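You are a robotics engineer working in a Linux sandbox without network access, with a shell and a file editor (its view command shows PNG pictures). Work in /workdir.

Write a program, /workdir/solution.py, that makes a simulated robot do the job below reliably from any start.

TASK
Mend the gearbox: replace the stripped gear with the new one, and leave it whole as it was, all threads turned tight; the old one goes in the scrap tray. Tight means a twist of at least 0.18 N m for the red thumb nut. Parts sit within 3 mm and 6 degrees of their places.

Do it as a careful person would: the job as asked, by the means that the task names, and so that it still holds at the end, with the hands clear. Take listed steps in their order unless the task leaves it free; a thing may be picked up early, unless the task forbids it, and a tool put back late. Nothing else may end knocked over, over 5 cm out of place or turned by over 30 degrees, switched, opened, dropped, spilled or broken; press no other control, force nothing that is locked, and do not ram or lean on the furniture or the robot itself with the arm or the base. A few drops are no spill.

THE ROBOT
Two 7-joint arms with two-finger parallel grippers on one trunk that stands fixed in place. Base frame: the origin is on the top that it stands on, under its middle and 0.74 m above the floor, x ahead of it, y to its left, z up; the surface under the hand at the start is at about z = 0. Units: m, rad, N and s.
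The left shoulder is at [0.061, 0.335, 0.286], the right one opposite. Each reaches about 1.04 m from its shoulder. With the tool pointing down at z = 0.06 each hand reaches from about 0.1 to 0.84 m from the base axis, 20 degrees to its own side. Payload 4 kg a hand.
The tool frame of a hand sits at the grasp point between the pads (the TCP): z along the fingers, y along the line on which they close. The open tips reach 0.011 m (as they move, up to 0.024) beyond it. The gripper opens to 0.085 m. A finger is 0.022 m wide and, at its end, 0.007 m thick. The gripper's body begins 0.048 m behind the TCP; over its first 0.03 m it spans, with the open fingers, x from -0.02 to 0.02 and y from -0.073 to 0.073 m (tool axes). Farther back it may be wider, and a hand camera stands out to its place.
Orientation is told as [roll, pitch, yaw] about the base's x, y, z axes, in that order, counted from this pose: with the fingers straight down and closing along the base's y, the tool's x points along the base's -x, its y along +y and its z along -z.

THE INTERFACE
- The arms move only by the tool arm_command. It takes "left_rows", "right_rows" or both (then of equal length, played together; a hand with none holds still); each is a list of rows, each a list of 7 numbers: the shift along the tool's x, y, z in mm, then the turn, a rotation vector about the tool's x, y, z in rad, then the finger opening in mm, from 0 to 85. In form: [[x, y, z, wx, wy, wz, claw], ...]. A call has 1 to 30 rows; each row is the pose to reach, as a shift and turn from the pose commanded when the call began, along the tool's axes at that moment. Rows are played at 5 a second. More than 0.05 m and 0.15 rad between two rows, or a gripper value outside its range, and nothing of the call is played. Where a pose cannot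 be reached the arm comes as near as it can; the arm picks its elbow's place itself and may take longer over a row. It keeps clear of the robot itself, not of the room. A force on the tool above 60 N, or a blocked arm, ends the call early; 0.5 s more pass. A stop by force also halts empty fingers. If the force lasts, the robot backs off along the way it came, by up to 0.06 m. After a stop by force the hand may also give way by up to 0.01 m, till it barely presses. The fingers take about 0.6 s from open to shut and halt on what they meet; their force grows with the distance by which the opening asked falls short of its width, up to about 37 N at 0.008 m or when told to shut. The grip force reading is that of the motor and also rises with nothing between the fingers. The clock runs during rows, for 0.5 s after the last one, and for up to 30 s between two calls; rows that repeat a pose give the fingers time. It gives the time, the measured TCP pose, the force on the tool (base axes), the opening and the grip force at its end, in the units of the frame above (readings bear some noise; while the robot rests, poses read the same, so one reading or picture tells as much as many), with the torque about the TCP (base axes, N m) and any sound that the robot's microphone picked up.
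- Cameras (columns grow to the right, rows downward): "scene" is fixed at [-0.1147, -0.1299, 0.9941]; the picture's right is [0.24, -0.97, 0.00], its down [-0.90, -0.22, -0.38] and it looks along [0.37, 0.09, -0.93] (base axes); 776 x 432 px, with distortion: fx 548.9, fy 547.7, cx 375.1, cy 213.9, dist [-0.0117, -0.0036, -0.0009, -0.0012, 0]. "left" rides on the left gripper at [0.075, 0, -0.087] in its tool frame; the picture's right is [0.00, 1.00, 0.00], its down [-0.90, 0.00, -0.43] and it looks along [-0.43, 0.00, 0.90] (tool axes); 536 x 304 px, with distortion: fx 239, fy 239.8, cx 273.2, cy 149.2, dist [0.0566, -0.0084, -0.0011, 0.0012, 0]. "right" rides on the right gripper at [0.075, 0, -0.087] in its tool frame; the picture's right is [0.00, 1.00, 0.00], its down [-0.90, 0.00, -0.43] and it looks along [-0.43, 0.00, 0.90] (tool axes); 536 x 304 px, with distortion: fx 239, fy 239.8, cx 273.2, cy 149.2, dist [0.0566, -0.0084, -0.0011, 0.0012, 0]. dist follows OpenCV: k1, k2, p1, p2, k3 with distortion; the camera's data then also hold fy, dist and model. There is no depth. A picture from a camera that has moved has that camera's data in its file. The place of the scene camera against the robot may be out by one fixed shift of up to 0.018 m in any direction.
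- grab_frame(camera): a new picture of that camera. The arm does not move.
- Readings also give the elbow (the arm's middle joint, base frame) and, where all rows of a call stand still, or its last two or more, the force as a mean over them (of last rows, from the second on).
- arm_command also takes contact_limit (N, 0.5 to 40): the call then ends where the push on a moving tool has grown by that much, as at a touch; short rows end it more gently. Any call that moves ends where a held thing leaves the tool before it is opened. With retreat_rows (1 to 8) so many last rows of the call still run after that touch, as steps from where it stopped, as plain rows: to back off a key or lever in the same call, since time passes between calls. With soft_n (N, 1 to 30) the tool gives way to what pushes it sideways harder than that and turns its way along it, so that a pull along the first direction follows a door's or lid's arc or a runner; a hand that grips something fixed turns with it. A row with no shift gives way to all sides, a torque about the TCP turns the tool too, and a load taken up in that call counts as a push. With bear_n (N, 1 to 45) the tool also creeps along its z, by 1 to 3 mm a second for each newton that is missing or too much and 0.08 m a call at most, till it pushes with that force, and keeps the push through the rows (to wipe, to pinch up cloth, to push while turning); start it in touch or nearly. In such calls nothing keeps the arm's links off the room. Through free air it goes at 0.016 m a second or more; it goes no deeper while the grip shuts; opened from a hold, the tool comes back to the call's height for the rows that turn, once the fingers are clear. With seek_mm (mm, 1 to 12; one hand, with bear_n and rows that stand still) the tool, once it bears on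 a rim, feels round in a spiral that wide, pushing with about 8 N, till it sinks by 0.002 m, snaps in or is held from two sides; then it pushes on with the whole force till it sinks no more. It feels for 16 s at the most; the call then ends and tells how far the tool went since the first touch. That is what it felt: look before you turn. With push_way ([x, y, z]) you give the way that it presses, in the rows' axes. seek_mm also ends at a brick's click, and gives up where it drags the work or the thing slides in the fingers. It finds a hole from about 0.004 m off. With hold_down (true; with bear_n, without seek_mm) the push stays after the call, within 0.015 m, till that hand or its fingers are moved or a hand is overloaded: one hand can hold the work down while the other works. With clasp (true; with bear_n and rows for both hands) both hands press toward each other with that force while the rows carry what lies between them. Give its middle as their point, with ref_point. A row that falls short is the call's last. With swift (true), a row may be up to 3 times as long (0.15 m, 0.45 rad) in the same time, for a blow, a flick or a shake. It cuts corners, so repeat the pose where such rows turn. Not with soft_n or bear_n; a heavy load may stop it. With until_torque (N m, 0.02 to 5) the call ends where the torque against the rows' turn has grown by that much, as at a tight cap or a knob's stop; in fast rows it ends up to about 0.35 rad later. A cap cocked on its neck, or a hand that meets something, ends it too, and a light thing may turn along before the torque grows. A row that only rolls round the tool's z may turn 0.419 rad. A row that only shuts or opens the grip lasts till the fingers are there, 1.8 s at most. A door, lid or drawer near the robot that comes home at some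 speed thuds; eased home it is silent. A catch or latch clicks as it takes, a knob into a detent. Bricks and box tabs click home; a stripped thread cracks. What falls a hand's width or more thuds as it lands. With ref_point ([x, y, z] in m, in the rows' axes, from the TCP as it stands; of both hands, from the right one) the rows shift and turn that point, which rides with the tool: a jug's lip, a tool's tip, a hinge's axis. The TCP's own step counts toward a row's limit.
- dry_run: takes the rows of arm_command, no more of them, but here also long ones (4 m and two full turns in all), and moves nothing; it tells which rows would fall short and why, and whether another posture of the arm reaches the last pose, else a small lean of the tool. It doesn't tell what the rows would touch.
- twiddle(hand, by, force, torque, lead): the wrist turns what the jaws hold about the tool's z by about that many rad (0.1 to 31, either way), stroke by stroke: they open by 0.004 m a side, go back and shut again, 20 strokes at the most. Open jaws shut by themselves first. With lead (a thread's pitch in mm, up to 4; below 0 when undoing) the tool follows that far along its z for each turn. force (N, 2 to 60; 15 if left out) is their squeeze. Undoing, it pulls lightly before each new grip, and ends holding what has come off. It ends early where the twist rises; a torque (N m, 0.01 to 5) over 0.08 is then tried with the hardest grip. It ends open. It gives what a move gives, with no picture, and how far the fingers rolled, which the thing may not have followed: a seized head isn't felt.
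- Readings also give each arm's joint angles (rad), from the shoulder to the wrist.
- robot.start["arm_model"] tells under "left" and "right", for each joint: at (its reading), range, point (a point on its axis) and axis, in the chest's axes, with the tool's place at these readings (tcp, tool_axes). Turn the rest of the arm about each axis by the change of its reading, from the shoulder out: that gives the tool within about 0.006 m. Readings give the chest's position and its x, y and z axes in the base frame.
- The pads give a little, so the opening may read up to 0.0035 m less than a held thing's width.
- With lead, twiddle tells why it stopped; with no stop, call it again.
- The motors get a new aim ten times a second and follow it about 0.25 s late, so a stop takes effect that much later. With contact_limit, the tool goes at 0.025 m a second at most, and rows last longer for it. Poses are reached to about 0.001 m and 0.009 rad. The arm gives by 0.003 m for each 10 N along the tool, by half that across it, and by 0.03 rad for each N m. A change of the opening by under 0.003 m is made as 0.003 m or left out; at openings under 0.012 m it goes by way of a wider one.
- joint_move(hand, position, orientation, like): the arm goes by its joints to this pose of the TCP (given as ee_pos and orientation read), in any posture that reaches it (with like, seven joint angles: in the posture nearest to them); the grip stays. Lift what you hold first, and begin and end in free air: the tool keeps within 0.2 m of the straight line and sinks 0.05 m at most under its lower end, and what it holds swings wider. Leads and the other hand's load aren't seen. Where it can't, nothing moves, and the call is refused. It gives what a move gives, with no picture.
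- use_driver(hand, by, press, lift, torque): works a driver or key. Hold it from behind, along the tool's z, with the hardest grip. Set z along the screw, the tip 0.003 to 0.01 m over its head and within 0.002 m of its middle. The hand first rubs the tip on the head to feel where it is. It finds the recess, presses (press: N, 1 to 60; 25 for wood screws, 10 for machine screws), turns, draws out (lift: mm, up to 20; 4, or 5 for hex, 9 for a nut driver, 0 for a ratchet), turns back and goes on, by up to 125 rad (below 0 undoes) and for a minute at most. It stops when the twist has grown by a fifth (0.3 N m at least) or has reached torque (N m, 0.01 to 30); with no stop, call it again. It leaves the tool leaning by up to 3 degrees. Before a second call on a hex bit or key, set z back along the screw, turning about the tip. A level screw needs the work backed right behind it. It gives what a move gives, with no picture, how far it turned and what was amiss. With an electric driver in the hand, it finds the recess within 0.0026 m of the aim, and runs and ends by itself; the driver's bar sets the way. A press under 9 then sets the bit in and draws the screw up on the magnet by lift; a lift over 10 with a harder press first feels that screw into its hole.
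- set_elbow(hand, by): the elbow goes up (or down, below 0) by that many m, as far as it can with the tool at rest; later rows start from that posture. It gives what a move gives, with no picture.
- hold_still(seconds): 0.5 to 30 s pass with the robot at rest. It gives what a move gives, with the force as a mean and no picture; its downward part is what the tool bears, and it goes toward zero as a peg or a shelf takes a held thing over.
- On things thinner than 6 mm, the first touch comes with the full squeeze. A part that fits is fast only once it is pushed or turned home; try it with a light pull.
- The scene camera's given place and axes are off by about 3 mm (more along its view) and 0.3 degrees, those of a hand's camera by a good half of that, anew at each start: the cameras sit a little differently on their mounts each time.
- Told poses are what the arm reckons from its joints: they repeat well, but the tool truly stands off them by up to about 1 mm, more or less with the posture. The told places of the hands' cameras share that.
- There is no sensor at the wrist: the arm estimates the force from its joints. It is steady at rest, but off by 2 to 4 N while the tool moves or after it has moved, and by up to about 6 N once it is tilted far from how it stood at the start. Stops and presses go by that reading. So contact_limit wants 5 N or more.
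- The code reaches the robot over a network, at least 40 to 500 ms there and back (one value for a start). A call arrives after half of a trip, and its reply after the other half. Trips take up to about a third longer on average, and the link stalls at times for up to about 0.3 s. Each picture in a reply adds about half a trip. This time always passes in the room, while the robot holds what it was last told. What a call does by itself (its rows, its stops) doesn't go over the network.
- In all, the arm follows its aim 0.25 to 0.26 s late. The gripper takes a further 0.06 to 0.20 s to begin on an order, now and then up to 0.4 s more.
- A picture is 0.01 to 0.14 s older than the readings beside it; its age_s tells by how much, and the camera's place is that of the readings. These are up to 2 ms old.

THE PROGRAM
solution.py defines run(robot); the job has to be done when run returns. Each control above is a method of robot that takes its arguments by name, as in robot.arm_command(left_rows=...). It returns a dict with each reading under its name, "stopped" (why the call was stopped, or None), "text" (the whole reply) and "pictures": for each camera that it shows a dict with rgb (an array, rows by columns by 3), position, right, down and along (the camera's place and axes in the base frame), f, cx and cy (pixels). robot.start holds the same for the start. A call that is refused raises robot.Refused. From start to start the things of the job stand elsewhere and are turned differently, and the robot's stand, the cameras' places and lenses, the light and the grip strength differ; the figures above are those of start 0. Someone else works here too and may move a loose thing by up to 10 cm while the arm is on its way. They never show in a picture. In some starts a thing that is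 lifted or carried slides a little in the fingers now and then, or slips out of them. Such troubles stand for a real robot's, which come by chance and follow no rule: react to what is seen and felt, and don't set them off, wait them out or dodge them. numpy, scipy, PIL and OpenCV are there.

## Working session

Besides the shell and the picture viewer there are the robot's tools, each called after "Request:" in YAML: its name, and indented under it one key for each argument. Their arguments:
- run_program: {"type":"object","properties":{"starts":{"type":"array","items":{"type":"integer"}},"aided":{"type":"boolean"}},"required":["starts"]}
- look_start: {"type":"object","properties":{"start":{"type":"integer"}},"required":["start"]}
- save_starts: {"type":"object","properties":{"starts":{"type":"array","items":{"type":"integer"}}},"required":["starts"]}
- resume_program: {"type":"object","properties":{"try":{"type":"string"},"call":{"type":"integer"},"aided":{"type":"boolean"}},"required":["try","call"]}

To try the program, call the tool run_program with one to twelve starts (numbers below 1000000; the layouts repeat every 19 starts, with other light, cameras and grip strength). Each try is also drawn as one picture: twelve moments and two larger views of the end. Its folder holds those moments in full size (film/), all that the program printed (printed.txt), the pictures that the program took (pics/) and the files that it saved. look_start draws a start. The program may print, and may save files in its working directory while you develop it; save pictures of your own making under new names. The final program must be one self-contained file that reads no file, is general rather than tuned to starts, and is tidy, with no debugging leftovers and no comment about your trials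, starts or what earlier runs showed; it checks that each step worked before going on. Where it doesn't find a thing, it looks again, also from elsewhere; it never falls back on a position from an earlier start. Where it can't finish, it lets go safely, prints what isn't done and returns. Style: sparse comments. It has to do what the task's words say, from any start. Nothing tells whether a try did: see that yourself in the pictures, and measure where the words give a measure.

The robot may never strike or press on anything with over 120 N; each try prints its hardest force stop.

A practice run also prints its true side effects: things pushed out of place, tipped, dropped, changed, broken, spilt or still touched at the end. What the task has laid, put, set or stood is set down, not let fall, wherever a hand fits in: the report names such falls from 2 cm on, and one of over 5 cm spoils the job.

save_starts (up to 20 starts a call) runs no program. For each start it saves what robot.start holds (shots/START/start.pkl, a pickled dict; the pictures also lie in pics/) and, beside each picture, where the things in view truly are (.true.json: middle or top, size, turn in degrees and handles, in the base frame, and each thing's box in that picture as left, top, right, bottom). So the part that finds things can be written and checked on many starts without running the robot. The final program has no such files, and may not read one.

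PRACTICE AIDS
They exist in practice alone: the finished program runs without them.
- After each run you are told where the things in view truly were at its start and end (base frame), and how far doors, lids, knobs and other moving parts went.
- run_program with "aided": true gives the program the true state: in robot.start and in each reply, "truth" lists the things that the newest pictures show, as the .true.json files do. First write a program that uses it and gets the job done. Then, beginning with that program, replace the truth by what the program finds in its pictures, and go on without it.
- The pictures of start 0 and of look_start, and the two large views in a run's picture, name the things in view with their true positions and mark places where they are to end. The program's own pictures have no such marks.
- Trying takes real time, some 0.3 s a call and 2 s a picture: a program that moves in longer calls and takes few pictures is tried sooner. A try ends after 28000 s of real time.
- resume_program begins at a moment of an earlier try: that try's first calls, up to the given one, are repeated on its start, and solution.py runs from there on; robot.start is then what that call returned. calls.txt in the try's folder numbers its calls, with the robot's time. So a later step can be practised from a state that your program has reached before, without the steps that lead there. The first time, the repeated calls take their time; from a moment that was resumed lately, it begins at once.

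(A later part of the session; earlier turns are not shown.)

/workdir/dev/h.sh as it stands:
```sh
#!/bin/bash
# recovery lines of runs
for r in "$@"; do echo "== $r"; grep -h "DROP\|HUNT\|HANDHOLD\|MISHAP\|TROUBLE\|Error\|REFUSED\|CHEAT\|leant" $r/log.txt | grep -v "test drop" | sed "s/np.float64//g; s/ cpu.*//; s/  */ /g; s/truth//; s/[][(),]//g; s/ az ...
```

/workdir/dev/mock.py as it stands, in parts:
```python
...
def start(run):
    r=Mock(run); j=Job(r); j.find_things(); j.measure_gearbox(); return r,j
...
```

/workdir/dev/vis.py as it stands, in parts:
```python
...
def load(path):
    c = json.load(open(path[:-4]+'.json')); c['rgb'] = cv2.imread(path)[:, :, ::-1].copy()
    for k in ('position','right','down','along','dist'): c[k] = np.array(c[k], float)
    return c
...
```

Request:
run_program:
  starts: [0,5,6,8,10,11,13,12]
  aided: true

```text
start 0: the program ran to its end; ended at 1112 s after 579 calls; force stops 0; side effects: none; picture: runs/039_start0/film.png
truly, at the start (base frame, m): steel pinion middle [0.19, -0.007, 0.024], turned -77.0 degrees; drive gear middle [0.19, -0.072, 0.024], turned -84.0 degrees; new gear middle [0.112, 0.124, 0.01], turned -161.0 degrees; gearbox cover middle [0.19, -0.045, 0.028], turned -90.0 degrees; red thumb nut middle [0.19, 0.023, 0.05], turned -90.0 degrees; red thumb nut middle [0.19, -0.113, 0.05], turned -90.0 degrees; stripped gear middle [0.19, -0.034, 0.024], turned -90.0 degrees; scrap tray top [0.188, -0.22, 0.004], turned -98.0 degrees; leaflet middle [0.411, -0.157, 0.133], turned -105.0 degrees; leaflet middle [0.524, -0.655, 0.133], turned -90.0 degrees; red card box left lid wing middle [0.292, -0.558, 0.002], turned to 0.0 degrees (shut 90.0, open 0.0); red card box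 lid flap middle [0.362, -0.655, 0.002], turned to 0.0 degrees (shut 90.0, open 0.0); scrap tray middle [0.188, -0.22, 0.011], turned -98.0 degrees; red card box left back ear middle [0.212, -0.548, 0.002], turned to 0.0 degrees (shut 90.0, open 0.0); red card box lid middle [0.29, -0.655, 0.002], turned to -0.0 degrees (shut 90.0, open 0.0)
truly, at the end (base frame, m): steel pinion middle [0.19, -0.007, 0.024], turned -77.0 degrees; drive gear middle [0.19, -0.072, 0.024], turned -84.0 degrees; new gear middle [0.19, -0.035, 0.024], turned -174.0 degrees; gearbox cover middle [0.19, -0.046, 0.027], turned -90.0 degrees; red thumb nut middle [0.19, 0.023, 0.05], turned -38.0 degrees; red thumb nut middle [0.19, -0.113, 0.05], turned -72.0 degrees; stripped gear middle [0.189, -0.221, 0.014], turned -77.0 degrees; scrap tray top [0.188, -0.22, 0.004], turned -98.0 degrees; leaflet middle [0.411, -0.157, 0.133], turned -105.0 degrees; red card box back wall middle [0.213, -0.655, 0.002], turned to -0.0 degrees (shut 90.0, open 0.0); red card box right back ear middle [0.212, -0.762, 0.002], turned to 0.0 degrees (shut 90.0, open 0.0); red card box lid middle [0.29, -0.655, 0.002], turned to -0.0 degrees (shut 90.0, open 0.0); red card box right lid wing middle [0.292, -0.752, 0.002], turned to 0.0 degrees (shut 90.0, open 0.0); red card box middle [0.13, -0.655, 0.002], turned -90.0 degrees; red card box right side middle [0.13, -0.762, 0.002], turned to 0.0 degrees (shut 90.0, open 0.0); red card box lid flap middle [0.362, -0.655, 0.002], turned to 0.0 degrees (shut 90.0, open 0.0)
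truly, parts that move: red card box left lid wing turns from 90 (shut) to 0 (open) degrees: 0 at the start, 0 to 0 on the way, 0 at the end; red card box lid flap turns from 90 (shut) to 0 (open) degrees: 0 at the start, 0 to 0 on the way, 0 at the end; red card box left back ear turns from 90 (shut) to 0 (open) degrees: 0 at the start, 0 to 0 on the way, 0 at the end; red card box lid turns from 90 (shut) to 0 (open) degrees: -0 at the start, -0 to -0 on the way, -0 at the end; red card box back wall turns from 90 (shut) to 0 (open) degrees: -0 at the start, -0 to -0 on the way, -0 at the end; red card box right back ear turns from 90 (shut) to 0 (open) degrees: 0 at the start, 0 to 0 on the way, 0 at the end; red card box right lid wing turns from 90 (shut) to 0 (open) degrees: 0 at the start, 0 to 0 on the way, 0 at the end; red card box right side turns from 90 (shut) to 0 (open) degrees: 0 at the start, 0 to 0 on the way, 0 at the end
test drop; trying again
test drop; trying again
test drop; trying again
The gearbox is mended.
elbow y max 0.368 cpu 36

start 5: the program ran to its end; ended at 1226 s after 593 calls; force stops 0; side effects: none; picture: runs/039_start5/film.png
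truly, at the start (base frame, m): steel pinion middle [0.14, -0.007, 0.024], turned -77.0 degrees; drive gear middle [0.14, -0.072, 0.024], turned -84.0 degrees; new gear middle [0.221, 0.017, 0.01], turned 75.0 degrees; gearbox cover middle [0.14, -0.045, 0.028], turned -90.0 degrees; red thumb nut middle [0.14, 0.023, 0.05], turned -90.0 degrees; red thumb nut middle [0.14, -0.113, 0.05], turned -90.0 degrees; stripped gear middle [0.14, -0.034, 0.024], turned -90.0 degrees; scrap tray top [0.038, -0.167, 0.004], turned -80.0 degrees; leaflet middle [0.406, -0.157, 0.133], turned -86.0 degrees; gear pack middle [0.157, -0.44, 0.01], turned 7.0 degrees
truly, at the end (base frame, m): steel pinion middle [0.14, -0.007, 0.024], turned -78.0 degrees; drive gear middle [0.14, -0.072, 0.024], turned -86.0 degrees; new gear middle [0.14, -0.034, 0.024], turned -36.0 degrees; gearbox cover middle [0.14, -0.045, 0.027], turned -90.0 degrees; red thumb nut middle [0.14, 0.023, 0.05], turned -57.0 degrees; red thumb nut middle [0.14, -0.113, 0.05], turned -81.0 degrees; stripped gear middle [0.045, -0.17, 0.014], turned -125.0 degrees; scrap tray top [0.038, -0.167, 0.004], turned -80.0 degrees; leaflet middle [0.406, -0.157, 0.133], turned -86.0 degrees; red card box lid middle [0.24, -0.655, 0.002], turned to -0.0 degrees (shut 90.0, open 0.0); red card box right lid wing middle [0.242, -0.752, 0.002], turned to 0.0 degrees (shut 90.0, open 0.0); leaflet middle [0.474, -0.655, 0.133], turned -90.0 degrees; red card box back wall middle [0.163, -0.655, 0.002], turned to -0.0 degrees (shut 90.0, open 0.0); red card box right back ear middle [0.162, -0.762, 0.002], turned to 0.0 degrees (shut 90.0, open 0.0); red card box lid flap middle [0.312, -0.655, 0.002], turned to 0.0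 degrees (shut 90.0, open 0.0); red card box left lid wing middle [0.242, -0.558, 0.002], turned to 0.0 degrees (shut 90.0, open 0.0)
truly, parts that move: red card box lid turns from 90 (shut) to 0 (open) degrees: -0 at the start, -0 to -0 on the way, -0 at the end; red card box lid flap turns from 90 (shut) to 0 (open) degrees: 0 at the start, 0 to 0 on the way, 0 at the end; red card box left lid wing turns from 90 (shut) to 0 (open) degrees: 0 at the start, 0 to 0 on the way, 0 at the end; red card box right lid wing turns from 90 (shut) to 0 (open) degrees: 0 at the start, 0 to 0 on the way, 0 at the end; red card box back wall turns from 90 (shut) to 0 (open) degrees: -0 at the start, -0 to -0 on the way, -0 at the end; red card box right back ear turns from 90 (shut) to 0 (open) degrees: 0 at the start, 0 to 0 on the way, 0 at the end
test drop; trying again
test drop; trying again
test drop; trying again
test drop; trying again
The gearbox is mended.
elbow y max 0.3469 cpu 41

start 6: the program ran to its end; ended at 512 s after 281 calls; force stops 0; side effects: none; picture: runs/039_start6/film.png
truly, at the start (base frame, m): steel pinion middle [0.19, -0.057, 0.024], turned -77.0 degrees; drive gear middle [0.19, -0.122, 0.024], turned -84.0 degrees; new gear middle [0.218, 0.131, 0.01], turned 72.0 degrees; gearbox cover middle [0.19, -0.095, 0.028], turned -90.0 degrees; red thumb nut middle [0.19, -0.027, 0.05], turned -90.0 degrees; red thumb nut middle [0.19, -0.163, 0.05], turned -90.0 degrees; stripped gear middle [0.19, -0.084, 0.024], turned -90.0 degrees; scrap tray top [0.246, -0.284, 0.004], turned -100.0 degrees; leaflet middle [0.455, -0.131, 0.133], turned -87.0 degrees; scrap tray middle [0.246, -0.284, 0.011], turned -100.0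 degrees; leaflet middle [0.524, -0.705, 0.133], turned -90.0 degrees; red card box left lid wing middle [0.292, -0.608, 0.002], turned to 0.0 degrees (shut 90.0, open 0.0)
truly, at the end (base frame, m): steel pinion middle [0.19, -0.057, 0.024], turned -77.0 degrees; drive gear middle [0.19, -0.123, 0.024], turned -85.0 degrees; new gear middle [0.218, 0.131, 0.01], turned 72.0 degrees; gearbox cover middle [0.28, 0.02, 0.016], turned -75.0 degrees; red thumb nut middle [0.28, -0.1, 0.008], turned -79.0 degrees; red thumb nut middle [0.1, -0.1, 0.008], turned -109.0 degrees; stripped gear middle [0.278, -0.142, 0.01], turned 176.0 degrees; scrap tray top [0.246, -0.284, 0.004], turned -100.0 degrees; leaflet middle [0.455, -0.131, 0.133], turned -87.0 degrees; red card box back wall middle [0.213, -0.705, 0.002], turned to -0.0 degrees (shut 90.0, open 0.0); red card box lid middle [0.29, -0.705, 0.002], turned to -0.0 degrees (shut 90.0, open 0.0); red card box middle [0.131, -0.705, 0.002], turned -90.0 degrees; red card box left back ear middle [0.212, -0.598, 0.002], turned to 0.0 degrees (shut 90.0, open 0.0); red card box right back ear middle [0.212, -0.812, 0.002], turned to 0.0 degrees (shut 90.0, open 0.0); red card box left lid wing middle [0.292, -0.608, 0.002], turned to 0.0 degrees (shut 90.0, open 0.0); red card box right lid wing middle [0.292, -0.802, 0.002], turned to 0.0 degrees (shut 90.0, open 0.0)
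truly, parts that move: red card box left lid wing turns from 90 (shut) to 0 (open) degrees: 0 at the start, 0 to 0 on the way, 0 at the end; red card box back wall turns from 90 (shut) to 0 (open) degrees: -0 at the start, -0 to -0 on the way, -0 at the end; red card box lid turns from 90 (shut) to 0 (open) degrees: -0 at the start, -0 to -0 on the way, -0 at the end; red card box left back ear turns from 90 (shut) to 0 (open) degrees: 0 at the start, 0 to 0 on the way, 0 at the end; red card box right back ear turns from 90 (shut) to 0 (open) degrees: 0 at the start, 0 to 0 on the way, 0 at the end; red card box right lid wing turns from 90 (shut) to 0 (open) degrees: 0 at the start, 0 to 0 on the way, 0 at the end; red card box left side turns from 90 (shut) to 0 (open) degrees: 0 at the start, 0 to 0 on the way, 0 at the end
test drop; trying again
Stopped: there is no room to look at the stripped gear. Not done: scrapping the stripped gear, fitting the new gear, putting the cover on, tightening the first nut, tightening the second nut.
elbow y max 0.3483 cpu 18

start 8: the program ran to its end; ended at 1674 s after 840 calls; force stops 0; side effects: none; picture: runs/039_start8/film.png
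truly, at the start (base frame, m): steel pinion middle [0.14, -0.007, 0.024], turned -77.0 degrees; drive gear middle [0.14, -0.072, 0.024], turned -84.0 degrees; gearbox cover middle [0.14, -0.045, 0.028], turned -90.0 degrees; red thumb nut middle [0.14, 0.023, 0.05], turned -90.0 degrees; red thumb nut middle [0.14, -0.113, 0.05], turned -90.0 degrees; stripped gear middle [0.14, -0.034, 0.024], turned -90.0 degrees; leaflet middle [0.377, -0.104, 0.133], turned -94.0 degrees
truly, at the end (base frame, m): steel pinion middle [0.14, -0.007, 0.024], turned -80.0 degrees; drive gear middle [0.14, -0.072, 0.024], turned -86.0 degrees; new gear middle [0.14, -0.034, 0.024], turned -84.0 degrees; gearbox cover middle [0.14, -0.045, 0.027], turned -90.0 degrees; red thumb nut middle [0.14, 0.023, 0.05], turned -51.0 degrees; red thumb nut middle [0.14, -0.113, 0.05], turned 106.0 degrees; stripped gear middle [0.157, -0.221, 0.014], turned -113.0 degrees; scrap tray top [0.156, -0.22, 0.004], turned 179.0 degrees; leaflet middle [0.378, -0.104, 0.133], turned -95.0 degrees; red card box lid middle [0.24, -0.655, 0.002], turned to -0.0 degrees (shut 90.0, open 0.0); red card box right lid wing middle [0.242, -0.752, 0.002], turned to 0.0 degrees (shut 90.0, open 0.0); leaflet middle [0.474, -0.655, 0.133], turned -90.0 degrees; red card box back wall middle [0.163, -0.655, 0.002], turned to -0.0 degrees (shut 90.0, open 0.0); red card box right back ear middle [0.162, -0.762, 0.002], turned to 0.0 degrees (shut 90.0, open 0.0); red card box lid flap middle [0.312, -0.655, 0.002], turned to 0.0 degrees (shut 90.0, open 0.0); red card box left lid wing middle [0.242, -0.558, 0.002], turned to 0.0 degrees (shut 90.0, open 0.0)
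truly, parts that move: red card box lid turns from 90 (shut) to 0 (open) degrees: -0 at the start, -0 to -0 on the way, -0 at the end; red card box right lid wing turns from 90 (shut) to 0 (open) degrees: 0 at the start, 0 to 0 on the way, 0 at the end; red card box back wall turns from 90 (shut) to 0 (open) degrees: -0 at the start, -0 to -0 on the way, -0 at the end; red card box right back ear turns from 90 (shut) to 0 (open) degrees: 0 at the start, 0 to 0 on the way, 0 at the end; red card box lid flap turns from 90 (shut) to 0 (open) degrees: 0 at the start, 0 to 0 on the way, 0 at the end; red card box left lid wing turns from 90 (shut) to 0 (open) degrees: 0 at the start, 0 to 0 on the way, 0 at the end
test drop; trying again
test drop; trying again
test drop; trying again
test drop; trying again
the cover slipped out; trying again
the second nut has slid in the fingers; trying again
The gearbox is mended.
elbow y max 0.3679 cpu 75

start 10: the program ran to its end; ended at 1136 s after 640 calls; force stops 0; side effects: none; picture: runs/039_start10/film.png
truly, at the start (base frame, m): steel pinion middle [0.19, -0.057, 0.024], turned -77.0 degrees; drive gear middle [0.19, -0.122, 0.024], turned -84.0 degrees; new gear middle [0.165, 0.142, 0.01], turned 144.0 degrees; gearbox cover middle [0.19, -0.095, 0.028], turned -90.0 degrees; red thumb nut middle [0.19, -0.027, 0.05], turned -90.0 degrees; red thumb nut middle [0.19, -0.163, 0.05], turned -90.0 degrees; stripped gear middle [0.19, -0.084, 0.024], turned -90.0 degrees; leaflet middle [0.386, -0.194, 0.133], turned -98.0 degrees; scrap tray middle [0.178, -0.291, 0.011], turned -96.0 degrees; gear pack middle [0.207, -0.49, 0.01], turned 7.0 degrees; red card box left lid wing middle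 [0.292, -0.608, 0.002], turned to 0.0 degrees (shut 90.0, open 0.0); leaflet middle [0.524, -0.705, 0.133], turned -90.0 degrees; motor pack middle [0.112, -0.49, 0.012], turned -6.0 degrees
truly, at the end (base frame, m): steel pinion middle [0.19, -0.057, 0.024], turned -76.0 degrees; drive gear middle [0.19, -0.122, 0.024], turned -83.0 degrees; new gear middle [0.19, -0.084, 0.024], turned 86.0 degrees; gearbox cover middle [0.19, -0.095, 0.027], turned -91.0 degrees; red thumb nut middle [0.19, -0.027, 0.05], turned -59.0 degrees; red thumb nut middle [0.19, -0.163, 0.05], turned -77.0 degrees; stripped gear middle [0.18, -0.291, 0.014], turned -26.0 degrees; scrap tray top [0.178, -0.291, 0.004], turned -96.0 degrees; leaflet middle [0.387, -0.194, 0.133], turned -98.0 degrees; red card box back wall middle [0.213, -0.705, 0.002], turned to -0.0 degrees (shut 90.0, open 0.0); red card box lid middle [0.29, -0.705, 0.002], turned to -0.0 degrees (shut 90.0, open 0.0); red card box middle [0.131, -0.705, 0.002], turned -90.0 degrees; red card box left back ear middle [0.212, -0.598, 0.002], turned to 0.0 degrees (shut 90.0, open 0.0); red card box right back ear middle [0.212, -0.812, 0.002], turned to 0.0 degrees (shut 90.0, open 0.0); red card box left lid wing middle [0.292, -0.608, 0.002], turned to 0.0 degrees (shut 90.0, open 0.0); red card box right lid wing middle [0.292, -0.802, 0.002], turned to 0.0 degrees (shut 90.0, open 0.0)
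truly, parts that move: red card box left lid wing turns from 90 (shut) to 0 (open) degrees: 0 at the start, 0 to 0 on the way, 0 at the end; red card box lid turns from 90 (shut) to 0 (open) degrees: -0 at the start, -0 to -0 on the way, -0 at the end; red card box lid flap turns from 90 (shut) to 0 (open) degrees: 0 at the start, 0 to 0 on the way, 0 at the end; red card box back wall turns from 90 (shut) to 0 (open) degrees: -0 at the start, -0 to -0 on the way, -0 at the end; red card box left back ear turns from 90 (shut) to 0 (open) degrees: 0 at the start, 0 to 0 on the way, 0 at the end; red card box right back ear turns from 90 (shut) to 0 (open) degrees: 0 at the start, 0 to 0 on the way, 0 at the end; red card box right lid wing turns from 90 (shut) to 0 (open) degrees: 0 at the start, 0 to 0 on the way, 0 at the end
test drop; trying again
test drop; trying again
test drop; trying again
test drop; trying again
The gearbox is mended.
elbow y max 0.3638 cpu 56

start 11: the program ran to its end; ended at 687 s after 419 calls; force stops 1, the hardest at 60 N; side effects: none; picture: runs/039_start11/film.png
truly, at the start (base frame, m): steel pinion middle [0.14, -0.007, 0.024], turned -77.0 degrees; drive gear middle [0.14, -0.072, 0.024], turned -84.0 degrees; new gear middle [0.261, 0.122, 0.01], turned 145.0 degrees; gearbox cover middle [0.14, -0.045, 0.028], turned -90.0 degrees; red thumb nut middle [0.14, 0.023, 0.05], turned -90.0 degrees; red thumb nut middle [0.14, -0.113, 0.05], turned -90.0 degrees; stripped gear middle [0.14, -0.034, 0.024], turned -90.0 degrees; scrap tray top [-0.001, -0.197, 0.004], turned -79.0 degrees; leaflet middle [0.303, -0.158, 0.133], turned -91.0 degrees; leaflet middle [0.474, -0.655, 0.133], turned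 -90.0 degrees; gear pack middle [0.157, -0.44, 0.01], turned 7.0 degrees; red card box left lid wing middle [0.242, -0.558, 0.002], turned to 0.0 degrees (shut 90.0, open 0.0); red card box lid flap middle [0.312, -0.655, 0.002], turned to 0.0 degrees (shut 90.0, open 0.0); red card box left back ear middle [0.162, -0.548, 0.002], turned to 0.0 degrees (shut 90.0, open 0.0)
truly, at the end (base frame, m): steel pinion middle [0.14, -0.007, 0.024], turned -77.0 degrees; drive gear middle [0.14, -0.073, 0.024], turned -86.0 degrees; new gear middle [0.261, 0.122, 0.01], turned 145.0 degrees; gearbox cover middle [0.325, 0.17, 0.016], turned -30.0 degrees; red thumb nut middle [0.13, -0.175, 0.008], turned -105.0 degrees; red thumb nut middle [0.145, -0.219, 0.008], turned -4.0 degrees; stripped gear middle [0.345, 0.254, 0.012], turned -45.0 degrees; scrap tray top [-0.001, -0.197, 0.004], turned -79.0 degrees; leaflet middle [0.303, -0.158, 0.133], turned -91.0 degrees; red card box lid middle [0.24, -0.655, 0.002], turned to -0.0 degrees (shut 90.0, open 0.0); red card box right lid wing middle [0.242, -0.752, 0.002], turned to 0.0 degrees (shut 90.0, open 0.0); leaflet middle [0.474, -0.655, 0.133], turned -90.0 degrees; red card box back wall middle [0.163, -0.655, 0.002], turned to -0.0 degrees (shut 90.0, open 0.0); red card box right back ear middle [0.162, -0.762, 0.002], turned to 0.0 degrees (shut 90.0, open 0.0); red card box lid flap middle [0.312, -0.655, 0.002], turned to 0.0 degrees (shut 90.0, open 0.0); red card box left lid wing middle [0.242, -0.558, 0.002], turned to 0.0 degrees (shut 90.0, open 0.0)
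truly, parts that move: red card box left lid wing turns from 90 (shut) to 0 (open) degrees: 0 at the start, 0 to 0 on the way, 0 at the end; red card box lid flap turns from 90 (shut) to 0 (open) degrees: 0 at the start, 0 to 0 on the way, 0 at the end; red card box left back ear turns from 90 (shut) to 0 (open) degrees: 0 at the start, 0 to 0 on the way, 0 at the end; red card box lid turns from 90 (shut) to 0 (open) degrees: -0 at the start, -0 to -0 on the way, -0 at the end; red card box right lid wing turns from 90 (shut) to 0 (open) degrees: 0 at the start, 0 to 0 on the way, 0 at the end; red card box back wall turns from 90 (shut) to 0 (open) degrees: -0 at the start, -0 to -0 on the way, -0 at the end; red card box right back ear turns from 90 (shut) to 0 (open) degrees: 0 at the start, 0 to 0 on the way, 0 at the end; red card box left side turns from 90 (shut) to 0 (open) degrees: 0 at the start, 0 to 0 on the way, 0 at the end
test drop; trying again
test drop; trying again
test drop; trying again
the hand did not get where it was sent; trying again
Stopped: there is no room to put the stripped gear down. Not done: scrapping the stripped gear, fitting the new gear, putting the cover on, tightening the first nut, tightening the second nut.
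elbow y max 0.35 cpu 39

start 13: the program ran to its end; ended at 795 s after 413 calls; force stops 0; side effects: none; picture: runs/039_start13/film.png
truly, at the start (base frame, m): steel pinion middle [0.19, -0.057, 0.024], turned -77.0 degrees; drive gear middle [0.19, -0.122, 0.024], turned -84.0 degrees; new gear middle [0.265, 0.064, 0.01], turned 101.0 degrees; gearbox cover middle [0.19, -0.095, 0.028], turned -90.0 degrees; red thumb nut middle [0.19, -0.027, 0.05], turned -90.0 degrees; red thumb nut middle [0.19, -0.163, 0.05], turned -90.0 degrees; stripped gear middle [0.19, -0.084, 0.024], turned -90.0 degrees; scrap tray top [0.207, -0.293, 0.004], turned -29.0 degrees; leaflet middle [0.524, -0.705, 0.133], turned -90.0 degrees; red card box lid flap middle [0.362, -0.705, 0.002], turned to 0.0 degrees (shut 90.0, open 0.0); red card box left lid wing middle [0.292, -0.608, 0.002], turned to 0.0 degrees (shut 90.0, open 0.0); leaflet middle [0.451, -0.179, 0.133], turned -103.0 degrees; red card box lid middle [0.29, -0.705, 0.002], turned to -0.0 degrees (shut 90.0, open 0.0); red card box left back ear middle [0.212, -0.598, 0.002], turned to 0.0 degrees (shut 90.0, open 0.0); gear pack middle [0.207, -0.49, 0.01], turned 7.0 degrees; red card box right lid wing middle [0.292, -0.802, 0.002], turned to 0.0 degrees (shut 90.0, open 0.0)
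truly, at the end (base frame, m): steel pinion middle [0.19, -0.057, 0.024], turned -89.0 degrees; drive gear middle [0.19, -0.122, 0.024], turned -91.0 degrees; new gear middle [0.19, -0.085, 0.024], turned 69.0 degrees; gearbox cover middle [0.19, -0.095, 0.027], turned -90.0 degrees; red thumb nut middle [0.19, -0.027, 0.05], turned -64.0 degrees; red thumb nut middle [0.19, -0.163, 0.05], turned -75.0 degrees; stripped gear middle [0.205, -0.295, 0.014], turned -77.0 degrees; scrap tray top [0.207, -0.293, 0.004], turned -29.0 degrees; red card box back wall middle [0.213, -0.705, 0.002], turned to -0.0 degrees (shut 90.0, open 0.0); red card box lid middle [0.29, -0.705, 0.002], turned to -0.0 degrees (shut 90.0, open 0.0); red card box middle [0.131, -0.705, 0.002], turned -90.0 degrees; leaflet middle [0.451, -0.179, 0.133], turned -103.0 degrees; red card box left back ear middle [0.212, -0.598, 0.002], turned to 0.0 degrees (shut 90.0, open 0.0); red card box right back ear middle [0.212, -0.812, 0.002], turned to 0.0 degrees (shut 90.0, open 0.0); red card box left lid wing middle [0.292, -0.608, 0.002], turned to 0.0 degrees (shut 90.0, open 0.0); red card box right lid wing middle [0.292, -0.802, 0.002], turned to 0.0 degrees (shut 90.0, open 0.0)
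truly, parts that move: red card box lid flap turns from 90 (shut) to 0 (open) degrees: 0 at the start, 0 to 0 on the way, 0 at the end; red card box left lid wing turns from 90 (shut) to 0 (open) degrees: 0 at the start, 0 to 0 on the way, 0 at the end; red card box lid turns from 90 (shut) to 0 (open) degrees: -0 at the start, -0 to -0 on the way, -0 at the end; red card box left back ear turns from 90 (shut) to 0 (open) degrees: 0 at the start, 0 to 0 on the way, 0 at the end; red card box right lid wing turns from 90 (shut) to 0 (open) degrees: 0 at the start, 0 to 0 on the way, 0 at the end; red card box back wall turns from 90 (shut) to 0 (open) degrees: -0 at the start, -0 to -0 on the way, -0 at the end; red card box right side turns from 90 (shut) to 0 (open) degrees: 0 at the start, 0 to 0 on the way, 0 at the end; red card box left front ear turns from 90 (shut) to 0 (open) degrees: -0 at the start, -0 to -0 on the way, -0 at the end
The gearbox is mended.
elbow y max 0.3419 cpu 13

start 12: the program ran to its end; ended at 1192 s after 640 calls; force stops 0; side effects: none; picture: runs/039_start12/film.png
truly, at the start (base frame, m): steel pinion middle [0.14, -0.007, 0.024], turned -77.0 degrees; drive gear middle [0.14, -0.072, 0.024], turned -84.0 degrees; gearbox cover middle [0.14, -0.045, 0.028], turned -90.0 degrees; red thumb nut middle [0.14, 0.023, 0.05], turned -90.0 degrees; red thumb nut middle [0.14, -0.113, 0.05], turned -90.0 degrees; stripped gear middle [0.14, -0.034, 0.024], turned -90.0 degrees; scrap tray top [-0.003, -0.153, 0.004], turned -128.0 degrees; leaflet middle [0.304, -0.137, 0.133], turned -88.0 degrees
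truly, at the end (base frame, m): steel pinion middle [0.14, -0.007, 0.024], turned -77.0 degrees; drive gear middle [0.14, -0.072, 0.024], turned -84.0 degrees; new gear middle [0.14, -0.034, 0.024], turned -89.0 degrees; gearbox cover middle [0.14, -0.045, 0.027], turned -90.0 degrees; red thumb nut middle [0.14, 0.023, 0.05], turned -54.0 degrees; red thumb nut middle [0.14, -0.113, 0.05], turned -74.0 degrees; stripped gear middle [-0.002, -0.157, 0.014], turned -131.0 degrees; scrap tray top [-0.003, -0.153, 0.004], turned -128.0 degrees; leaflet middle [0.304, -0.137, 0.133], turned -88.0 degrees; red card box lid middle [0.24, -0.655, 0.002], turned to -0.0 degrees (shut 90.0, open 0.0); red card box right lid wing middle [0.242, -0.752, 0.002], turned to 0.0 degrees (shut 90.0, open 0.0); leaflet middle [0.474, -0.655, 0.133], turned -90.0 degrees; red card box back wall middle [0.163, -0.655, 0.002], turned to -0.0 degrees (shut 90.0, open 0.0); red card box right back ear middle [0.162, -0.762, 0.002], turned to 0.0 degrees (shut 90.0, open 0.0); red card box lid flap middle [0.312, -0.655, 0.002], turned to 0.0 degrees (shut 90.0, open 0.0); red card box left lid wing middle [0.242, -0.558, 0.002], turned to 0.0 degrees (shut 90.0, open 0.0)
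truly, parts that move: red card box lid turns from 90 (shut) to 0 (open) degrees: -0 at the start, -0 to -0 on the way, -0 at the end; red card box back wall turns from 90 (shut) to 0 (open) degrees: -0 at the start, -0 to -0 on the way, -0 at the end; red card box lid flap turns from 90 (shut) to 0 (open) degrees: 0 at the start, 0 to 0 on the way, 0 at the end; red card box left lid wing turns from 90 (shut) to 0 (open) degrees: 0 at the start, 0 to 0 on the way, 0 at the end; red card box left back ear turns from 90 (shut) to 0 (open) degrees: 0 at the start, 0 to 0 on the way, 0 at the end; red card box left side turns from 90 (shut) to 0 (open) degrees: 0 at the start, 0 to 0 on the way, 0 at the end; red card box left front ear turns from 90 (shut) to 0 (open) degrees: -0 at the start, -0 to -0 on the way, -0 at the end; red card box right lid wing turns from 90 (shut) to 0 (open) degrees: 0 at the start, 0 to 0 on the way, 0 at the end
test drop; trying again
test drop; trying again
The gearbox is mended.
elbow y max 0.3479 cpu 37
```

```bash
cd /workdir; tail -12 runs/039_start6/log.txt | cut -c1-260; N=40 dev/h.sh runs/039_start11; grep -n "60 N\|force stop\|stops so far: 1" runs/039_start11/log.txt | head -2 | cut -c1-300
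```

```text
[267 496] dry: left hand would fall short: row 9, 10, 11, 12, 13, 14, 15, 16, 17, 18, 19, 20 (row 9: the arm would meet the robot's body; short by 0.002 m and 0.087 rad; another posture of the arm reaches the last p
[268 496] dry: left hand would fall short: row 11, 12, 13, 14, 15, 16, 17, 18 (row 11: joint 7 at its end (1 is at the shoulder); short by 0.005 m and 0.14 rad; another posture of the arm reaches the last pose)
[269 496] dry: left hand would fall short: row 10, 11, 12, 13, 14, 15, 16, 17, 18, 19, 20, 21, 22 (row 10: the arm would meet the robot's body; short by 0.003 m and 0.157 rad; another posture of the arm reaches the 
[270 496] dry: left hand would fall short: row 11, 12 (row 11: the arm would meet the robot's body; short by 0.004 m and 0.105 rad; another posture of the arm reaches the last pose)
[271 496] dry: left hand would fall short: row 9, 10, 11, 12 (row 9: the arm would meet the robot's body; short by 0.006 m and 0.157 rad; another posture of the arm reaches the last pose)
[272 496] dry: left hand would fall short: row 9, 10, 11, 12 (row 9: the arm would meet the robot's body; short by 0.003 m and 0.07 rad; another posture of the arm reaches the last pose)
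[273 496] dry: left hand would fall short: row 9, 10, 11, 12, 13, 14, 15, 16, 17, 18, 19, 20, 21, 22 (row 9: joint 7 at its end (1 is at the shoulder); short by 0.002 m and 0.105 rad; another posture of the arm reac
[274 496] dry: left hand would fall short: row 9, 10, 11, 12, 13, 14, 15, 16, 17, 18, 19, 20, 21, 22 (row 9: the arm would meet the robot's body; short by 0.002 m and 0.122 rad; another posture of the arm reaches th
[275 496] dry: left hand would fall short: row 10, 11, 12, 13, 14 (row 10: joint 7 at its end (1 is at the shoulder); short by 0.004 m and 0.122 rad; another posture of the arm reaches the last pose)
[276 496] dry: left hand would fall short: row 11, 12 (row 11: joint 7 at its end (1 is at the shoulder); short by 0.006 m and 0.14 rad; another posture of the arm reaches the last pose)
[277 496] dry: left hand would fall short: row 10, 11, 12, 13, 14, 15, 16, 17, 18, 19, 20, 21, 22 (row 10: joint 7 at its end (1 is at the shoulder); short by 0.003 m and 0.14 rad; another posture of the arm reaches
[278 496] dry: left hand would fall short: row 10, 11, 12, 13, 14, 15, 16, 17, 18 (row 10: joint 7 at its end (1 is at the shoulder); short by 0.005 m and 0.105 rad; another posture of the arm reaches the last pose)
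== runs/039_start11
163 DROP second nut  0.145 -0.090 2.885 0.096 0. 
170 HUNT wide second nut  0.144 -0.088 0.050 lean 10 score 1.22  0.145 -0.09 0.051 -32.0 0 err -0.7 1.3 -0.5
181 HUNT near second nut  0.144 -0.091 0.051 lean 4 score 1.28  0.145 -0.09 0.051 -32.0 0 err -0.5 -1. 0.9
182 HANDHOLD second nut  0.145 -0.085 1.351 0.072 0.3  open 0.040 last 0.3 cost 0.16 failed 0
223 HUNT near second nut  0.144 -0.218 0.008 lean 6 score 1.27  0.145 -0.219 0.008 -4.0 0 err -0.1 0.6 0.3
233 DROP cover  0.140 -0.063 1.571 0.107 0. 
240 HUNT wide cover  0.140 -0.045 0.027 lean 0 score 1.00  0.14 -0.045 0.028 -90.0 0 err  0.3 -0. -0.5
250 HUNT near cover  0.140 -0.045 0.027 lean 0 score 1.00  0.14 -0.045 0.028 -90.0 0 err  0.3 -0. -0.5
251 HANDHOLD cover  0.140 -0.048 1.570 0.046 -0.2  open 0.068 last -0.2 cost 0.06 failed 0
294 HUNT near cover 0.325 0.169 0.016 lean 2 score 0.91  0.325 0.17 0.016 -30.0 0 err  0.4 -0.2 0.7
309 DROP stripped gear  0.131 -0.044 2.099 0.085 0. 
316 HUNT wide stripped gear  0.026 -0.066 0.012 lean 124 score 1.06  0.027 -0.066 0.012 52.0 127 err -0.4 -0.1 0.8
327 HUNT near stripped gear  0.027 -0.065 0.013 lean 121 score 1.39  0.027 -0.066 0.012 52.0 127 err 0.1 0.4 1.3
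328 HANDHOLD stripped gear  0.024 -0.076 1.616 0.034 -0.39  open 0.044 last -0.39 cost 2.84 failed 0
359 HUNT near stripped gear  0.034 -0.068 0.012  lean 132 score 1.29  0.035 -0.068 0.012 39.0 129 err -0.4 -0.2 0. 
360 HANDHOLD stripped gear  0.034 -0.074 2.090 0.033 -0.39  open 0.044 last -0.39 cost 3.11 failed 1
405 HUNT near stripped gear 0.339 0.248 0.017 lean 86 score 0.99  0.339 0.249 0.018 -45.0 90 err  0.1 -0.7 -0.6
406 HANDHOLD stripped gear  0.337 0.246 3.931 0.035 -0.2  open 0.048 last 1.0 cost 0.43 failed 0
414 TROUBLE freeing the hand : there is no room to put the stripped gear down
128:[365 609]   cmd {} [0.0363, -0.0794, 0.0464] 2.084 f [1.0, 4.1, 3.2] tz 0.12 w 0.008 stops so far: 1, the hardest at 60 N | stopped in row 2 (left hand): the force on the tool passed its limit at 60 N (the readings 
130:[366 610]   cmd {} [0.0375, -0.0817, 0.0496] 2.084 f [-0.3, 2.5, 0.5] tz 0.02 w 0.008 stops so far: 1, the hardest at 60 N
```

```bash
cd /workdir; grep -v "  fit" runs/039_start6/log.txt | grep -A12 "DROP" | cut -c1-200; echo; sed -n '122,150p' runs/039_start11/log.txt | grep -v "dry:" | cut -c1-200; tail -8 runs/039_start11/log.txt | cut -c1-200
```

```text
[188 395] DROP stripped gear [ 0.1931 -0.0886  1.5712  0.0853  0.    ]
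[188 395] MISHAP scrapping the stripped gear : test drop
[195 404] HUNT wide stripped gear [ 0.2551 -0.199   0.0139] lean 117 az 92 score 0.86 truth [([0.256, -0.199, 0.012], -165.0, 123)] err [-0.9  0.   1.9] cpu 2.6
[197 412] travel [ 0.2552 -0.2016  0.3197  0.0951  0.    ] top 0.330 elbow [0.1491, 0.04, 0.5772]
[200 417] travel [ 0.2552 -0.2016  1.9197  0.0951  0.    ] top 0.095 elbow [0.09, 0.0139, 0.562]
[204 424] travel [ 0.2552 -0.2016  3.5197  0.0951  0.    ] top 0.095 elbow [0.1182, 0.0271, 0.572]
[205 424] HUNT near stripped gear [ 0.256  -0.1993  0.0135] lean 120 az 85 score 1.17 truth [([0.256, -0.199, 0.012], -165.0, 123)] err [-0.  -0.3  1.5] cpu 1.5
[206 424] HANDHOLD stripped gear [ 0.2568 -0.19    1.4802  0.0287  0.87  ] open 0.048 last -0.52 cost 0.93 failed 0 cpu 0.0
[214 437] travel [ 0.2568 -0.19    1.4802  0.0787  0.87  ] top 0.095 elbow [0.1879, 0.057, 0.579]
[215 441]   cmd {'contact_limit': 8} [0.2568, -0.1899, 0.0285] 1.489 f [-0.7, 0.1, -1.8] tz 0.26 w 0.0484 
[215 441] lower 0.02869672086863173 -> -0.00019672086863172997  cpu 0.0
[216 443] STRAY_HOLD w 0.0356 offset [ 0.0134 -0.     -0.0303] then [0.0017 0.     0.     0.032  0.3   ] -0.39
[217 444] comes_up -> True  cpu 0.0

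[358 598] travel [ 0.0254 -0.1075  2.4851  0.101   0.    ] top 0.101 elbow [-0.0451, 0.109, 0.628]
[359 598] HUNT near stripped gear [ 0.0346 -0.0682  0.012 ] lean 132 az 7 score 1.29 truth [([0.035, -0.068, 0.012], 39.0, 129)] err [-0.4 -0.2  0. ] cpu 1.7
[360 598] HANDHOLD stripped gear [ 0.0343 -0.0747  2.0904  0.0336 -0.39  ] open 0.044 last -0.39 cost 3.11 failed 1 cpu 0.5
[363 604] travel [ 0.0343 -0.0747  2.0904  0.0836 -0.39  ] top 0.101 elbow [0.0199, 0.039, 0.5869]
[364 608]   cmd {'contact_limit': 8} [0.0347, -0.0746, 0.0334] 2.087 f [-1.0, 2.4, 1.5] tz 0.08 w 0.0441 
[364 608] lower 0.033609372070276845 -> -0.00020937207027684618  cpu 0.0
[365 609]   cmd {} [0.0363, -0.0794, 0.0464] 2.084 f [1.0, 4.1, 3.2] tz 0.12 w 0.008 stops so far: 1, the hardest at 60 N | stopped in row 2 (left hand): the force on the tool passed its limit at 60 N
[365 609] STRAY_HOLD w 0.008 offset [ 0.0055 -0.0035 -0.0464] then [-0.0011 -0.0025  1.1781  0.0336 -0.39  ] 1.0
[366 610]   cmd {} [0.0375, -0.0817, 0.0496] 2.084 f [-0.3, 2.5, 0.5] tz 0.02 w 0.008 stops so far: 1, the hardest at 60 N
[366 610] comes_up -> True  cpu 0.0
[367 612]   cmd {} [0.0372, -0.0817, 0.0703] 2.081 f [0.3, 1.9, 1.0] tz -0.08 w 0.008 stops so far: 1, the hardest at 60 N
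[368 612] free_place stripped gear -> [0.325  0.26   2.3562]  cpu 0.3
[369 613]   cmd {} [0.0374, -0.0819, 0.0903] 2.081 f [0.0, 0.8, 1.5] tz -0.12 w 0.008 stops so far: 1, the hardest at 60 N
[370 615]   cmd {} [0.0412, -0.0825, 0.09] 2.08 f [0.4, 1.8, 1.6] tz 0.05 w 0.008 stops so far: 1, the hardest at 60 N
[371 616]   cmd {} [0.0472, -0.0834, 0.0898] 2.082 f [-0.3, 1.1, 0.4] tz -0.06 w 0.008 stops so far: 1, the hardest at 60 N
[372 617]   cmd {} [0.0532, -0.0844, 0.0898] 2.082 f [0.2, 3.2, 1.3] tz 0.17 w 0.008 stops so far: 1, the hardest at 60 N
[373 618]   cmd {} [0.059, -0.085, 0.0899] 2.082 f [1.5, 3.9, 1.4] tz 0.07 w 0.008 stops so far: 1, the hardest at 60 N
[374 619]   cmd {} [0.0655, -0.0865, 0.0899] 2.082 f [0.4, 2.5, 2.3] tz 0.25 w 0.008 stops so far: 1, the hardest at 60 N
[375 620]   cmd {} [0.0706, -0.0873, 0.0894] 2.081 f [-1.4, 2.0, 1.6] tz 0.05 w 0.008 stops so far: 1, the hardest at 60 N
[376 622]   cmd {} [0.0768, -0.0884, 0.09] 2.084 f [-0.5, 1.2, 0.9] tz 0.03 w 0.008 stops so far: 1, the hardest at 60 N
[377 623]   cmd {} [0.0828, -0.0896, 0.09] 2.082 f [-1.5, 2.6, 1.3] tz -0.07 w 0.008 stops so far: 1, the hardest at 60 N
[378 624]   cmd {} [0.1048, -0.0612, 0.0964] 2.104 f [-1.2, 1.9, 1.2] tz 0.11 w 0.008 stops so far: 1, the hardest at 60 N
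[379 625]   cmd {} [0.1353, -0.0175, 0.1128] 2.14 f [0.1, 1.9, 1.6] tz -0.01 w 0.008 stops so far: 1, the hardest at 60 N
[380 626]   cmd {} [0.1653, 0.0245, 0.1143] 2.173 f [-1.7, 2.1, 0.1] tz 0.05 w 0.008 stops so far: 1, the hardest at 60 N
[381 628]   cmd {} [0.1951, 0.0683, 0.1887] 2.205 f [0.9, 1.3, 1.0] tz -0.14 w 0.008 stops so far: 1, the hardest at 60 N
[382 629]   cmd {} [0.2261, 0.1106, 0.2417] 2.246 f [0.9, 0.0, -0.4] tz -0.08 w 0.008 stops so far: 1, the hardest at 60 N
[383 630]   cmd {} [0.2555, 0.1536, 0.2523] 2.276 f [-0.1, 0.8, -0.7] tz -0.01 w 0.008 stops so far: 1, the hardest at 60 N
[384 631]   cmd {} [0.2864, 0.1964, 0.1796] 2.314 f [0.1, 1.9, 2.7] tz 0.2 w 0.008 stops so far: 1, the hardest at 60 N
[385 633]   cmd {} [0.306, 0.225, 0.0916] 2.332 f [-1.3, 2.8, 0.9] tz 0.18 w 0.008 stops so far: 1, the hardest at 60 N
[414 674]   cmd {} [0.3384, 0.2474, 0.0804] -2.351 f [-0.1, -1.1, 0.6] tz -0.14 w 0.0352 stops so far: 1, the hardest at 60 N
[414 674] TROUBLE freeing the hand : there is no room to put the stripped gear down
[415 678]   cmd {'contact_limit': 8} [0.3383, 0.2472, 0.0355] -2.351 f [0.2, -0.4, 3.2] tz 0.15 w 0.0352 stops so far: 1, the hardest at 60 N | stopped in row 17 (left hand): the force on the tool cha
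[416 680]   cmd {'contact_limit': 8} [0.3384, 0.2472, 0.0355] -2.351 f [-0.5, -1.4, 2.5] tz 0.0 w 0.0352 stops so far: 1, the hardest at 60 N | stopped in row 3 (left hand): the force on the tool chan
[416 680] lower 0.018918247058342413 -> 0.016581752941657583  cpu 0.0
[417 681]   cmd {} [0.3384, 0.2472, 0.0355] -2.351 f [-0.6, -1.3, 2.2] tz 0.01 w 0.0467 stops so far: 1, the hardest at 60 N
[418 683]   cmd {} [0.3381, 0.247, 0.3303] -2.349 f [1.4, 0.2, 1.2] tz -0.07 w 0.0471 stops so far: 1, the hardest at 60 N
[419 687]   cmd {} [0.2394, 0.0601, 0.3497] 1.997 f [-1.4, 0.7, 0.7] tz 0.0 w 0.0467 stops so far: 1, the hardest at 60 N
```

```bash
cd /workdir; grep -v "  fit" runs/039_start6/log.txt | grep -A16 "comes_up -> True" | tail -17 | cut -c1-250; grep -v "dry:" runs/039_start6/log.txt | tail -4 | cut -c1-200
```

```text
[217 444] comes_up -> True  cpu 0.0
[219 446] free_place stripped gear -> [ 0.28   -0.145   2.0944]  cpu 0.6
[227 459] travel [ 0.2867 -0.1566  2.0944  0.0754 -0.52  ] top 0.080 elbow [0.1709, -0.0531, 0.4212]
[228 464]   cmd {'contact_limit': 6} [0.2864, -0.1569, 0.0292] 2.094 f [-0.5, -1.8, 0.7] tz -0.02 w 0.0356 stopped in row 19 (left hand): the force on the tool changed by as much as was asked; the commanded pose now lies on the row's lin
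[228 464] lower 0.030310860490799105 -> -0.0011108604907991045  cpu 0.0
[231 467] let_go stripped gear [ 0.28   -0.145   2.0944] 0.0 -> None [('new gea', [0.218, 0.131, 0.01], 72.0, 0), ('gearbox', [0.28, 0.02, 0.016], -75.0, 0), ('red thu', [0.28, -0.1, 0.008], -79.0, 0), ('red thu', [0.1, -0.1, 0.008], -109.0, 0), ('st
[231 467] put_down [ 0.28   -0.145   2.0944] 0.0 -> None  cpu 0.4
[247 488] travel [ 0.2809 -0.1466  0.4009  0.0926  0.    ] top 0.093 elbow [0.108, 0.04, 0.587]
[251 496] travel [ 0.2809 -0.1466  2.0009  0.0926  0.    ] top 0.093 elbow [0.1489, 0.0621, 0.5968]
[253 496] dry: left hand would fall short: row 10, 11, 12, 13, 14, 15, 16, 17, 18 (row 10: the arm would meet the robot's body; short by 0.0 m and 0.087 rad; another posture of the arm reaches the last pose)
[254 496] dry: left hand would fall short: row 9, 10, 11, 12, 13, 14 (row 9: the arm would meet the robot's body; short by 0.0 m and 0.07 rad; another posture of the arm reaches the last pose)
[255 496] dry: left hand would fall short: row 10, 11, 12, 13, 14, 15, 16, 17, 18, 19, 20 (row 10: the arm would meet the robot's body; short by 0.0 m and 0.14 rad; another posture of the arm reaches the last pose)
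[256 496] dry: left hand would fall short: row 10, 11, 12 (row 10: the arm would meet the robot's body; short by 0.0 m and 0.087 rad; another posture of the arm reaches the last pose)
[257 496] dry: left hand would fall short: row 9, 10, 11, 12, 13, 14, 15, 16, 17, 18, 19, 20, 21, 22 (row 9: the arm would meet the robot's body; short by 0.0 m and 0.07 rad; another posture of the arm reaches the l
[258 496] dry: left hand would fall short: row 10, 11, 12, 13, 14, 15, 16, 17, 18 (row 10: joint 7 at its end (1 is at the shoulder); short by 0.003 m and 0.14 rad; another posture of the arm reaches the last pose)
[259 496] dry: left hand would fall short: row 11, 12, 13, 14, 15, 16, 17, 18 (row 11: the arm would meet the robot's body; short by 0.004 m and 0.14 rad; another posture of the arm reaches the last pose)
[260 496] dry: left hand would fall short: row 9, 10, 11, 12, 13, 14, 15, 16, 17, 18 (row 9: the arm would meet the robot's body; short by 0.002 m and 0.087 rad; another posture of the arm reaches the last pose)
[231 467] let_go stripped gear [ 0.28   -0.145   2.0944] 0.0 -> None [('new gea', [0.218, 0.131, 0.01], 72.0, 0), ('gearbox', [0.28, 0.02, 0.016], -75.0, 0), ('red thu', [0.28, -0.1, 0.008], -79.0, 0)
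[231 467] put_down [ 0.28   -0.145   2.0944] 0.0 -> None  cpu 0.4
[247 488] travel [ 0.2809 -0.1466  0.4009  0.0926  0.    ] top 0.093 elbow [0.108, 0.04, 0.587]
[251 496] travel [ 0.2809 -0.1466  2.0009  0.0926  0.    ] top 0.093 elbow [0.1489, 0.0621, 0.5968]
```

```bash
cd /workdir; cat > solution.py <<'E'
def run(robot):
    s = robot.start
    print({k: v for k, v in s.items() if k.startswith('left') and k != 'left_ft_torque'})
    print([(j['range'], j['at']) for j in s['arm_model']['left']['joints']] if 'arm_model' in s and 'joints' in s['arm_model']['left'] else s.get('arm_model'))
E
sed -n 250,253p runs/039_start6/calls.txt; python3 -c "
import pickle,glob
d=pickle.load(open(glob.glob('/workdir/shots/*/start.pkl')[0],'rb')); m=d['arm_model']['left']; print(m.keys() if hasattr(m,'keys') else m); print([j.get('range') for j in m.get('joints',[])])"
```

```text
250 493.3 s arm_command
251 495.6 s set_elbow
252 495.9 s grab_frame
253 496.3 s dry_run
dict_keys(['at', 'range', 'point', 'axis', 'slides', 'tcp', 'tool_axes'])
[]
```

Request:
resume_program:
  try: "039_start6"
  call: 251
  aided: true

```text
start 6: the program ran to its end; ended at 496 s after 0 calls; force stops 0; side effects: none; picture: runs/040_start6/film.png
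truly, at the start (base frame, m): steel pinion middle [0.19, -0.057, 0.024], turned -77.0 degrees; drive gear middle [0.19, -0.122, 0.024], turned -84.0 degrees; new gear middle [0.218, 0.131, 0.01], turned 72.0 degrees; gearbox cover middle [0.19, -0.095, 0.028], turned -90.0 degrees; red thumb nut middle [0.19, -0.027, 0.05], turned -90.0 degrees; red thumb nut middle [0.19, -0.163, 0.05], turned -90.0 degrees; stripped gear middle [0.19, -0.084, 0.024], turned -90.0 degrees; scrap tray top [0.246, -0.284, 0.004], turned -100.0 degrees; leaflet middle [0.455, -0.131, 0.133], turned -87.0 degrees; scrap tray middle [0.246, -0.284, 0.011], turned -100.0 degrees; leaflet middle [0.524, -0.705, 0.133], turned -90.0 degrees; red card box left lid wing middle [0.292, -0.608, 0.002], turned to 0.0 degrees (shut 90.0, open 0.0)
truly, at the end (base frame, m): steel pinion middle [0.19, -0.057, 0.024], turned -77.0 degrees; drive gear middle [0.19, -0.123, 0.024], turned -85.0 degrees; new gear middle [0.218, 0.131, 0.01], turned 72.0 degrees; gearbox cover middle [0.28, 0.02, 0.016], turned -75.0 degrees; red thumb nut middle [0.28, -0.1, 0.008], turned -79.0 degrees; red thumb nut middle [0.1, -0.1, 0.008], turned -109.0 degrees; stripped gear middle [0.278, -0.142, 0.01], turned 176.0 degrees; scrap tray top [0.246, -0.284, 0.004], turned -100.0 degrees; leaflet middle [0.455, -0.131, 0.133], turned -87.0 degrees; scrap tray middle [0.246, -0.284, 0.011], turned -100.0 degrees; gear pack middle [0.207, -0.49, 0.01], turned 7.0 degrees; motor pack middle [0.112, -0.49, 0.012], turned -6.0 degrees; red card box back wall middle [0.213, -0.705, 0.002], turned to -0.0 degrees (shut 90.0, open 0.0); red card box lid middle [0.29, -0.705, 0.002], turned to -0.0 degrees (shut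 90.0, open 0.0); red card box middle [0.131, -0.705, 0.002], turned -90.0 degrees; red card box left back ear middle [0.212, -0.598, 0.002], turned to 0.0 degrees (shut 90.0, open 0.0)
truly, parts that move: red card box left lid wing turns from 90 (shut) to 0 (open) degrees: 0 at the start, 0 to 0 on the way, 0 at the end; red card box back wall turns from 90 (shut) to 0 (open) degrees: -0 at the start, -0 to -0 on the way, -0 at the end; red card box lid turns from 90 (shut) to 0 (open) degrees: -0 at the start, -0 to -0 on the way, -0 at the end; red card box left back ear turns from 90 (shut) to 0 (open) degrees: 0 at the start, 0 to 0 on the way, 0 at the end; red card box right back ear turns from 90 (shut) to 0 (open) degrees: 0 at the start, 0 to 0 on the way, 0 at the end; red card box right lid wing turns from 90 (shut) to 0 (open) degrees: 0 at the start, 0 to 0 on the way, 0 at the end; red card box left side turns from 90 (shut) to 0 (open) degrees: 0 at the start, 0 to 0 on the way, 0 at the end
{'left_ee_pos': [0.2811, -0.1467, 0.0929], 'left_orientation': [0.002, 0.0, 2.002], 'left_contact_force': [-0.6, -1.4, 0.4], 'left_gripper_width': 0.0851, 'left_grip_force': 0.1, 'left_joint angles': [1.271, 0.733, 0.227, 1.525, 2.946, -0.906, -2.979], 'left_elbow': [0.1491, 0.0619, 0.5968], 'left hand out of reach, approached as far as the arm can': 'row 1'}
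{'left': {'at': [0.35901, 0.64577, -0.34383, 1.05034, 0.20403, 1.47655, 2.48395], 'range': [[-3.05433, 3.05433], [-2.19911, 2.19911], [-3.05433, 3.05433], [0.03491, 2.53073], [-3.05433, 3.05433], [-2.04204, 2.04204], [-3.05433, 3.05433]], 'point': [[0.06, 0.33, -0.1283], [0.0619, 0.335, 0.0], [0.1827, 0.2965, 0.1681], [0.2975, 0.247, 0.3374], [0.4581, 0.1152, 0.319], [0.5414, 0.0507, 0.309], [0.5412, 0.0504, 0.1415]], 'axis': [[0.0, 0.0, -1.0], [0.3513, 0.9362, 0.0], [0.5634, -0.2114, 0.7986], [0.5828, 0.7869, -0.2029], [0.7882, -0.6082, -0.0944], [0.6108, 0.7918, -0.0013], [-0.001, -0.0008, -1.0]], 'slides': [False, False, False, False, False, False, False], 'tcp': [0.541, 0.0503, -0.0005], 'tool_axes': [[-1.0, -0.0007, 0.001], [-0.0007, 1.0, -0.0008], [-0.001, -0.0008, -1.0]]}, 'right': {'at': [0.8032, 0.45553, 1.31266, 1.5975, -0.44506, 1.43274, -2.59426], 'range': [[-3.05433, 3.05433], [-2.19911, 2.19911], [-3.05433, 3.05433], [0.03491, 2.53073], [-3.05433, 3.05433], [-2.04204, 2.04204], [-3.05433, 3.05433]], 'point': [[0.06, -0.33, -0.1283], [0.0639, -0.3337, 0.0], [0.1327, -0.2716, 0.189], [0.1997, -0.1998, 0.3752], [0.3788, -0.302, 0.3441], [0.4685, -0.3564, 0.3296], [0.4689, -0.3562, 0.1622]], 'axis': [[0.0, 0.0, 1.0], [-0.7196, 0.6944, 0.0], [-0.3055, -0.3166, -0.898], [0.4193, 0.802, -0.4254], [-0.8464, 0.5148, 0.1363], [0.5198, 0.8543, 0.0013], [-0.0018, -0.0004, 1.0]], 'slides': [False, False, False, False, False, False, False], 'tcp': [0.4692, -0.3561, 0.0201], 'tool_axes': [[-1.0, -0.0008, -0.0018], [-0.0008, 1.0, 0.0004], [0.0018, 0.0004, -1.0]]}}
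```

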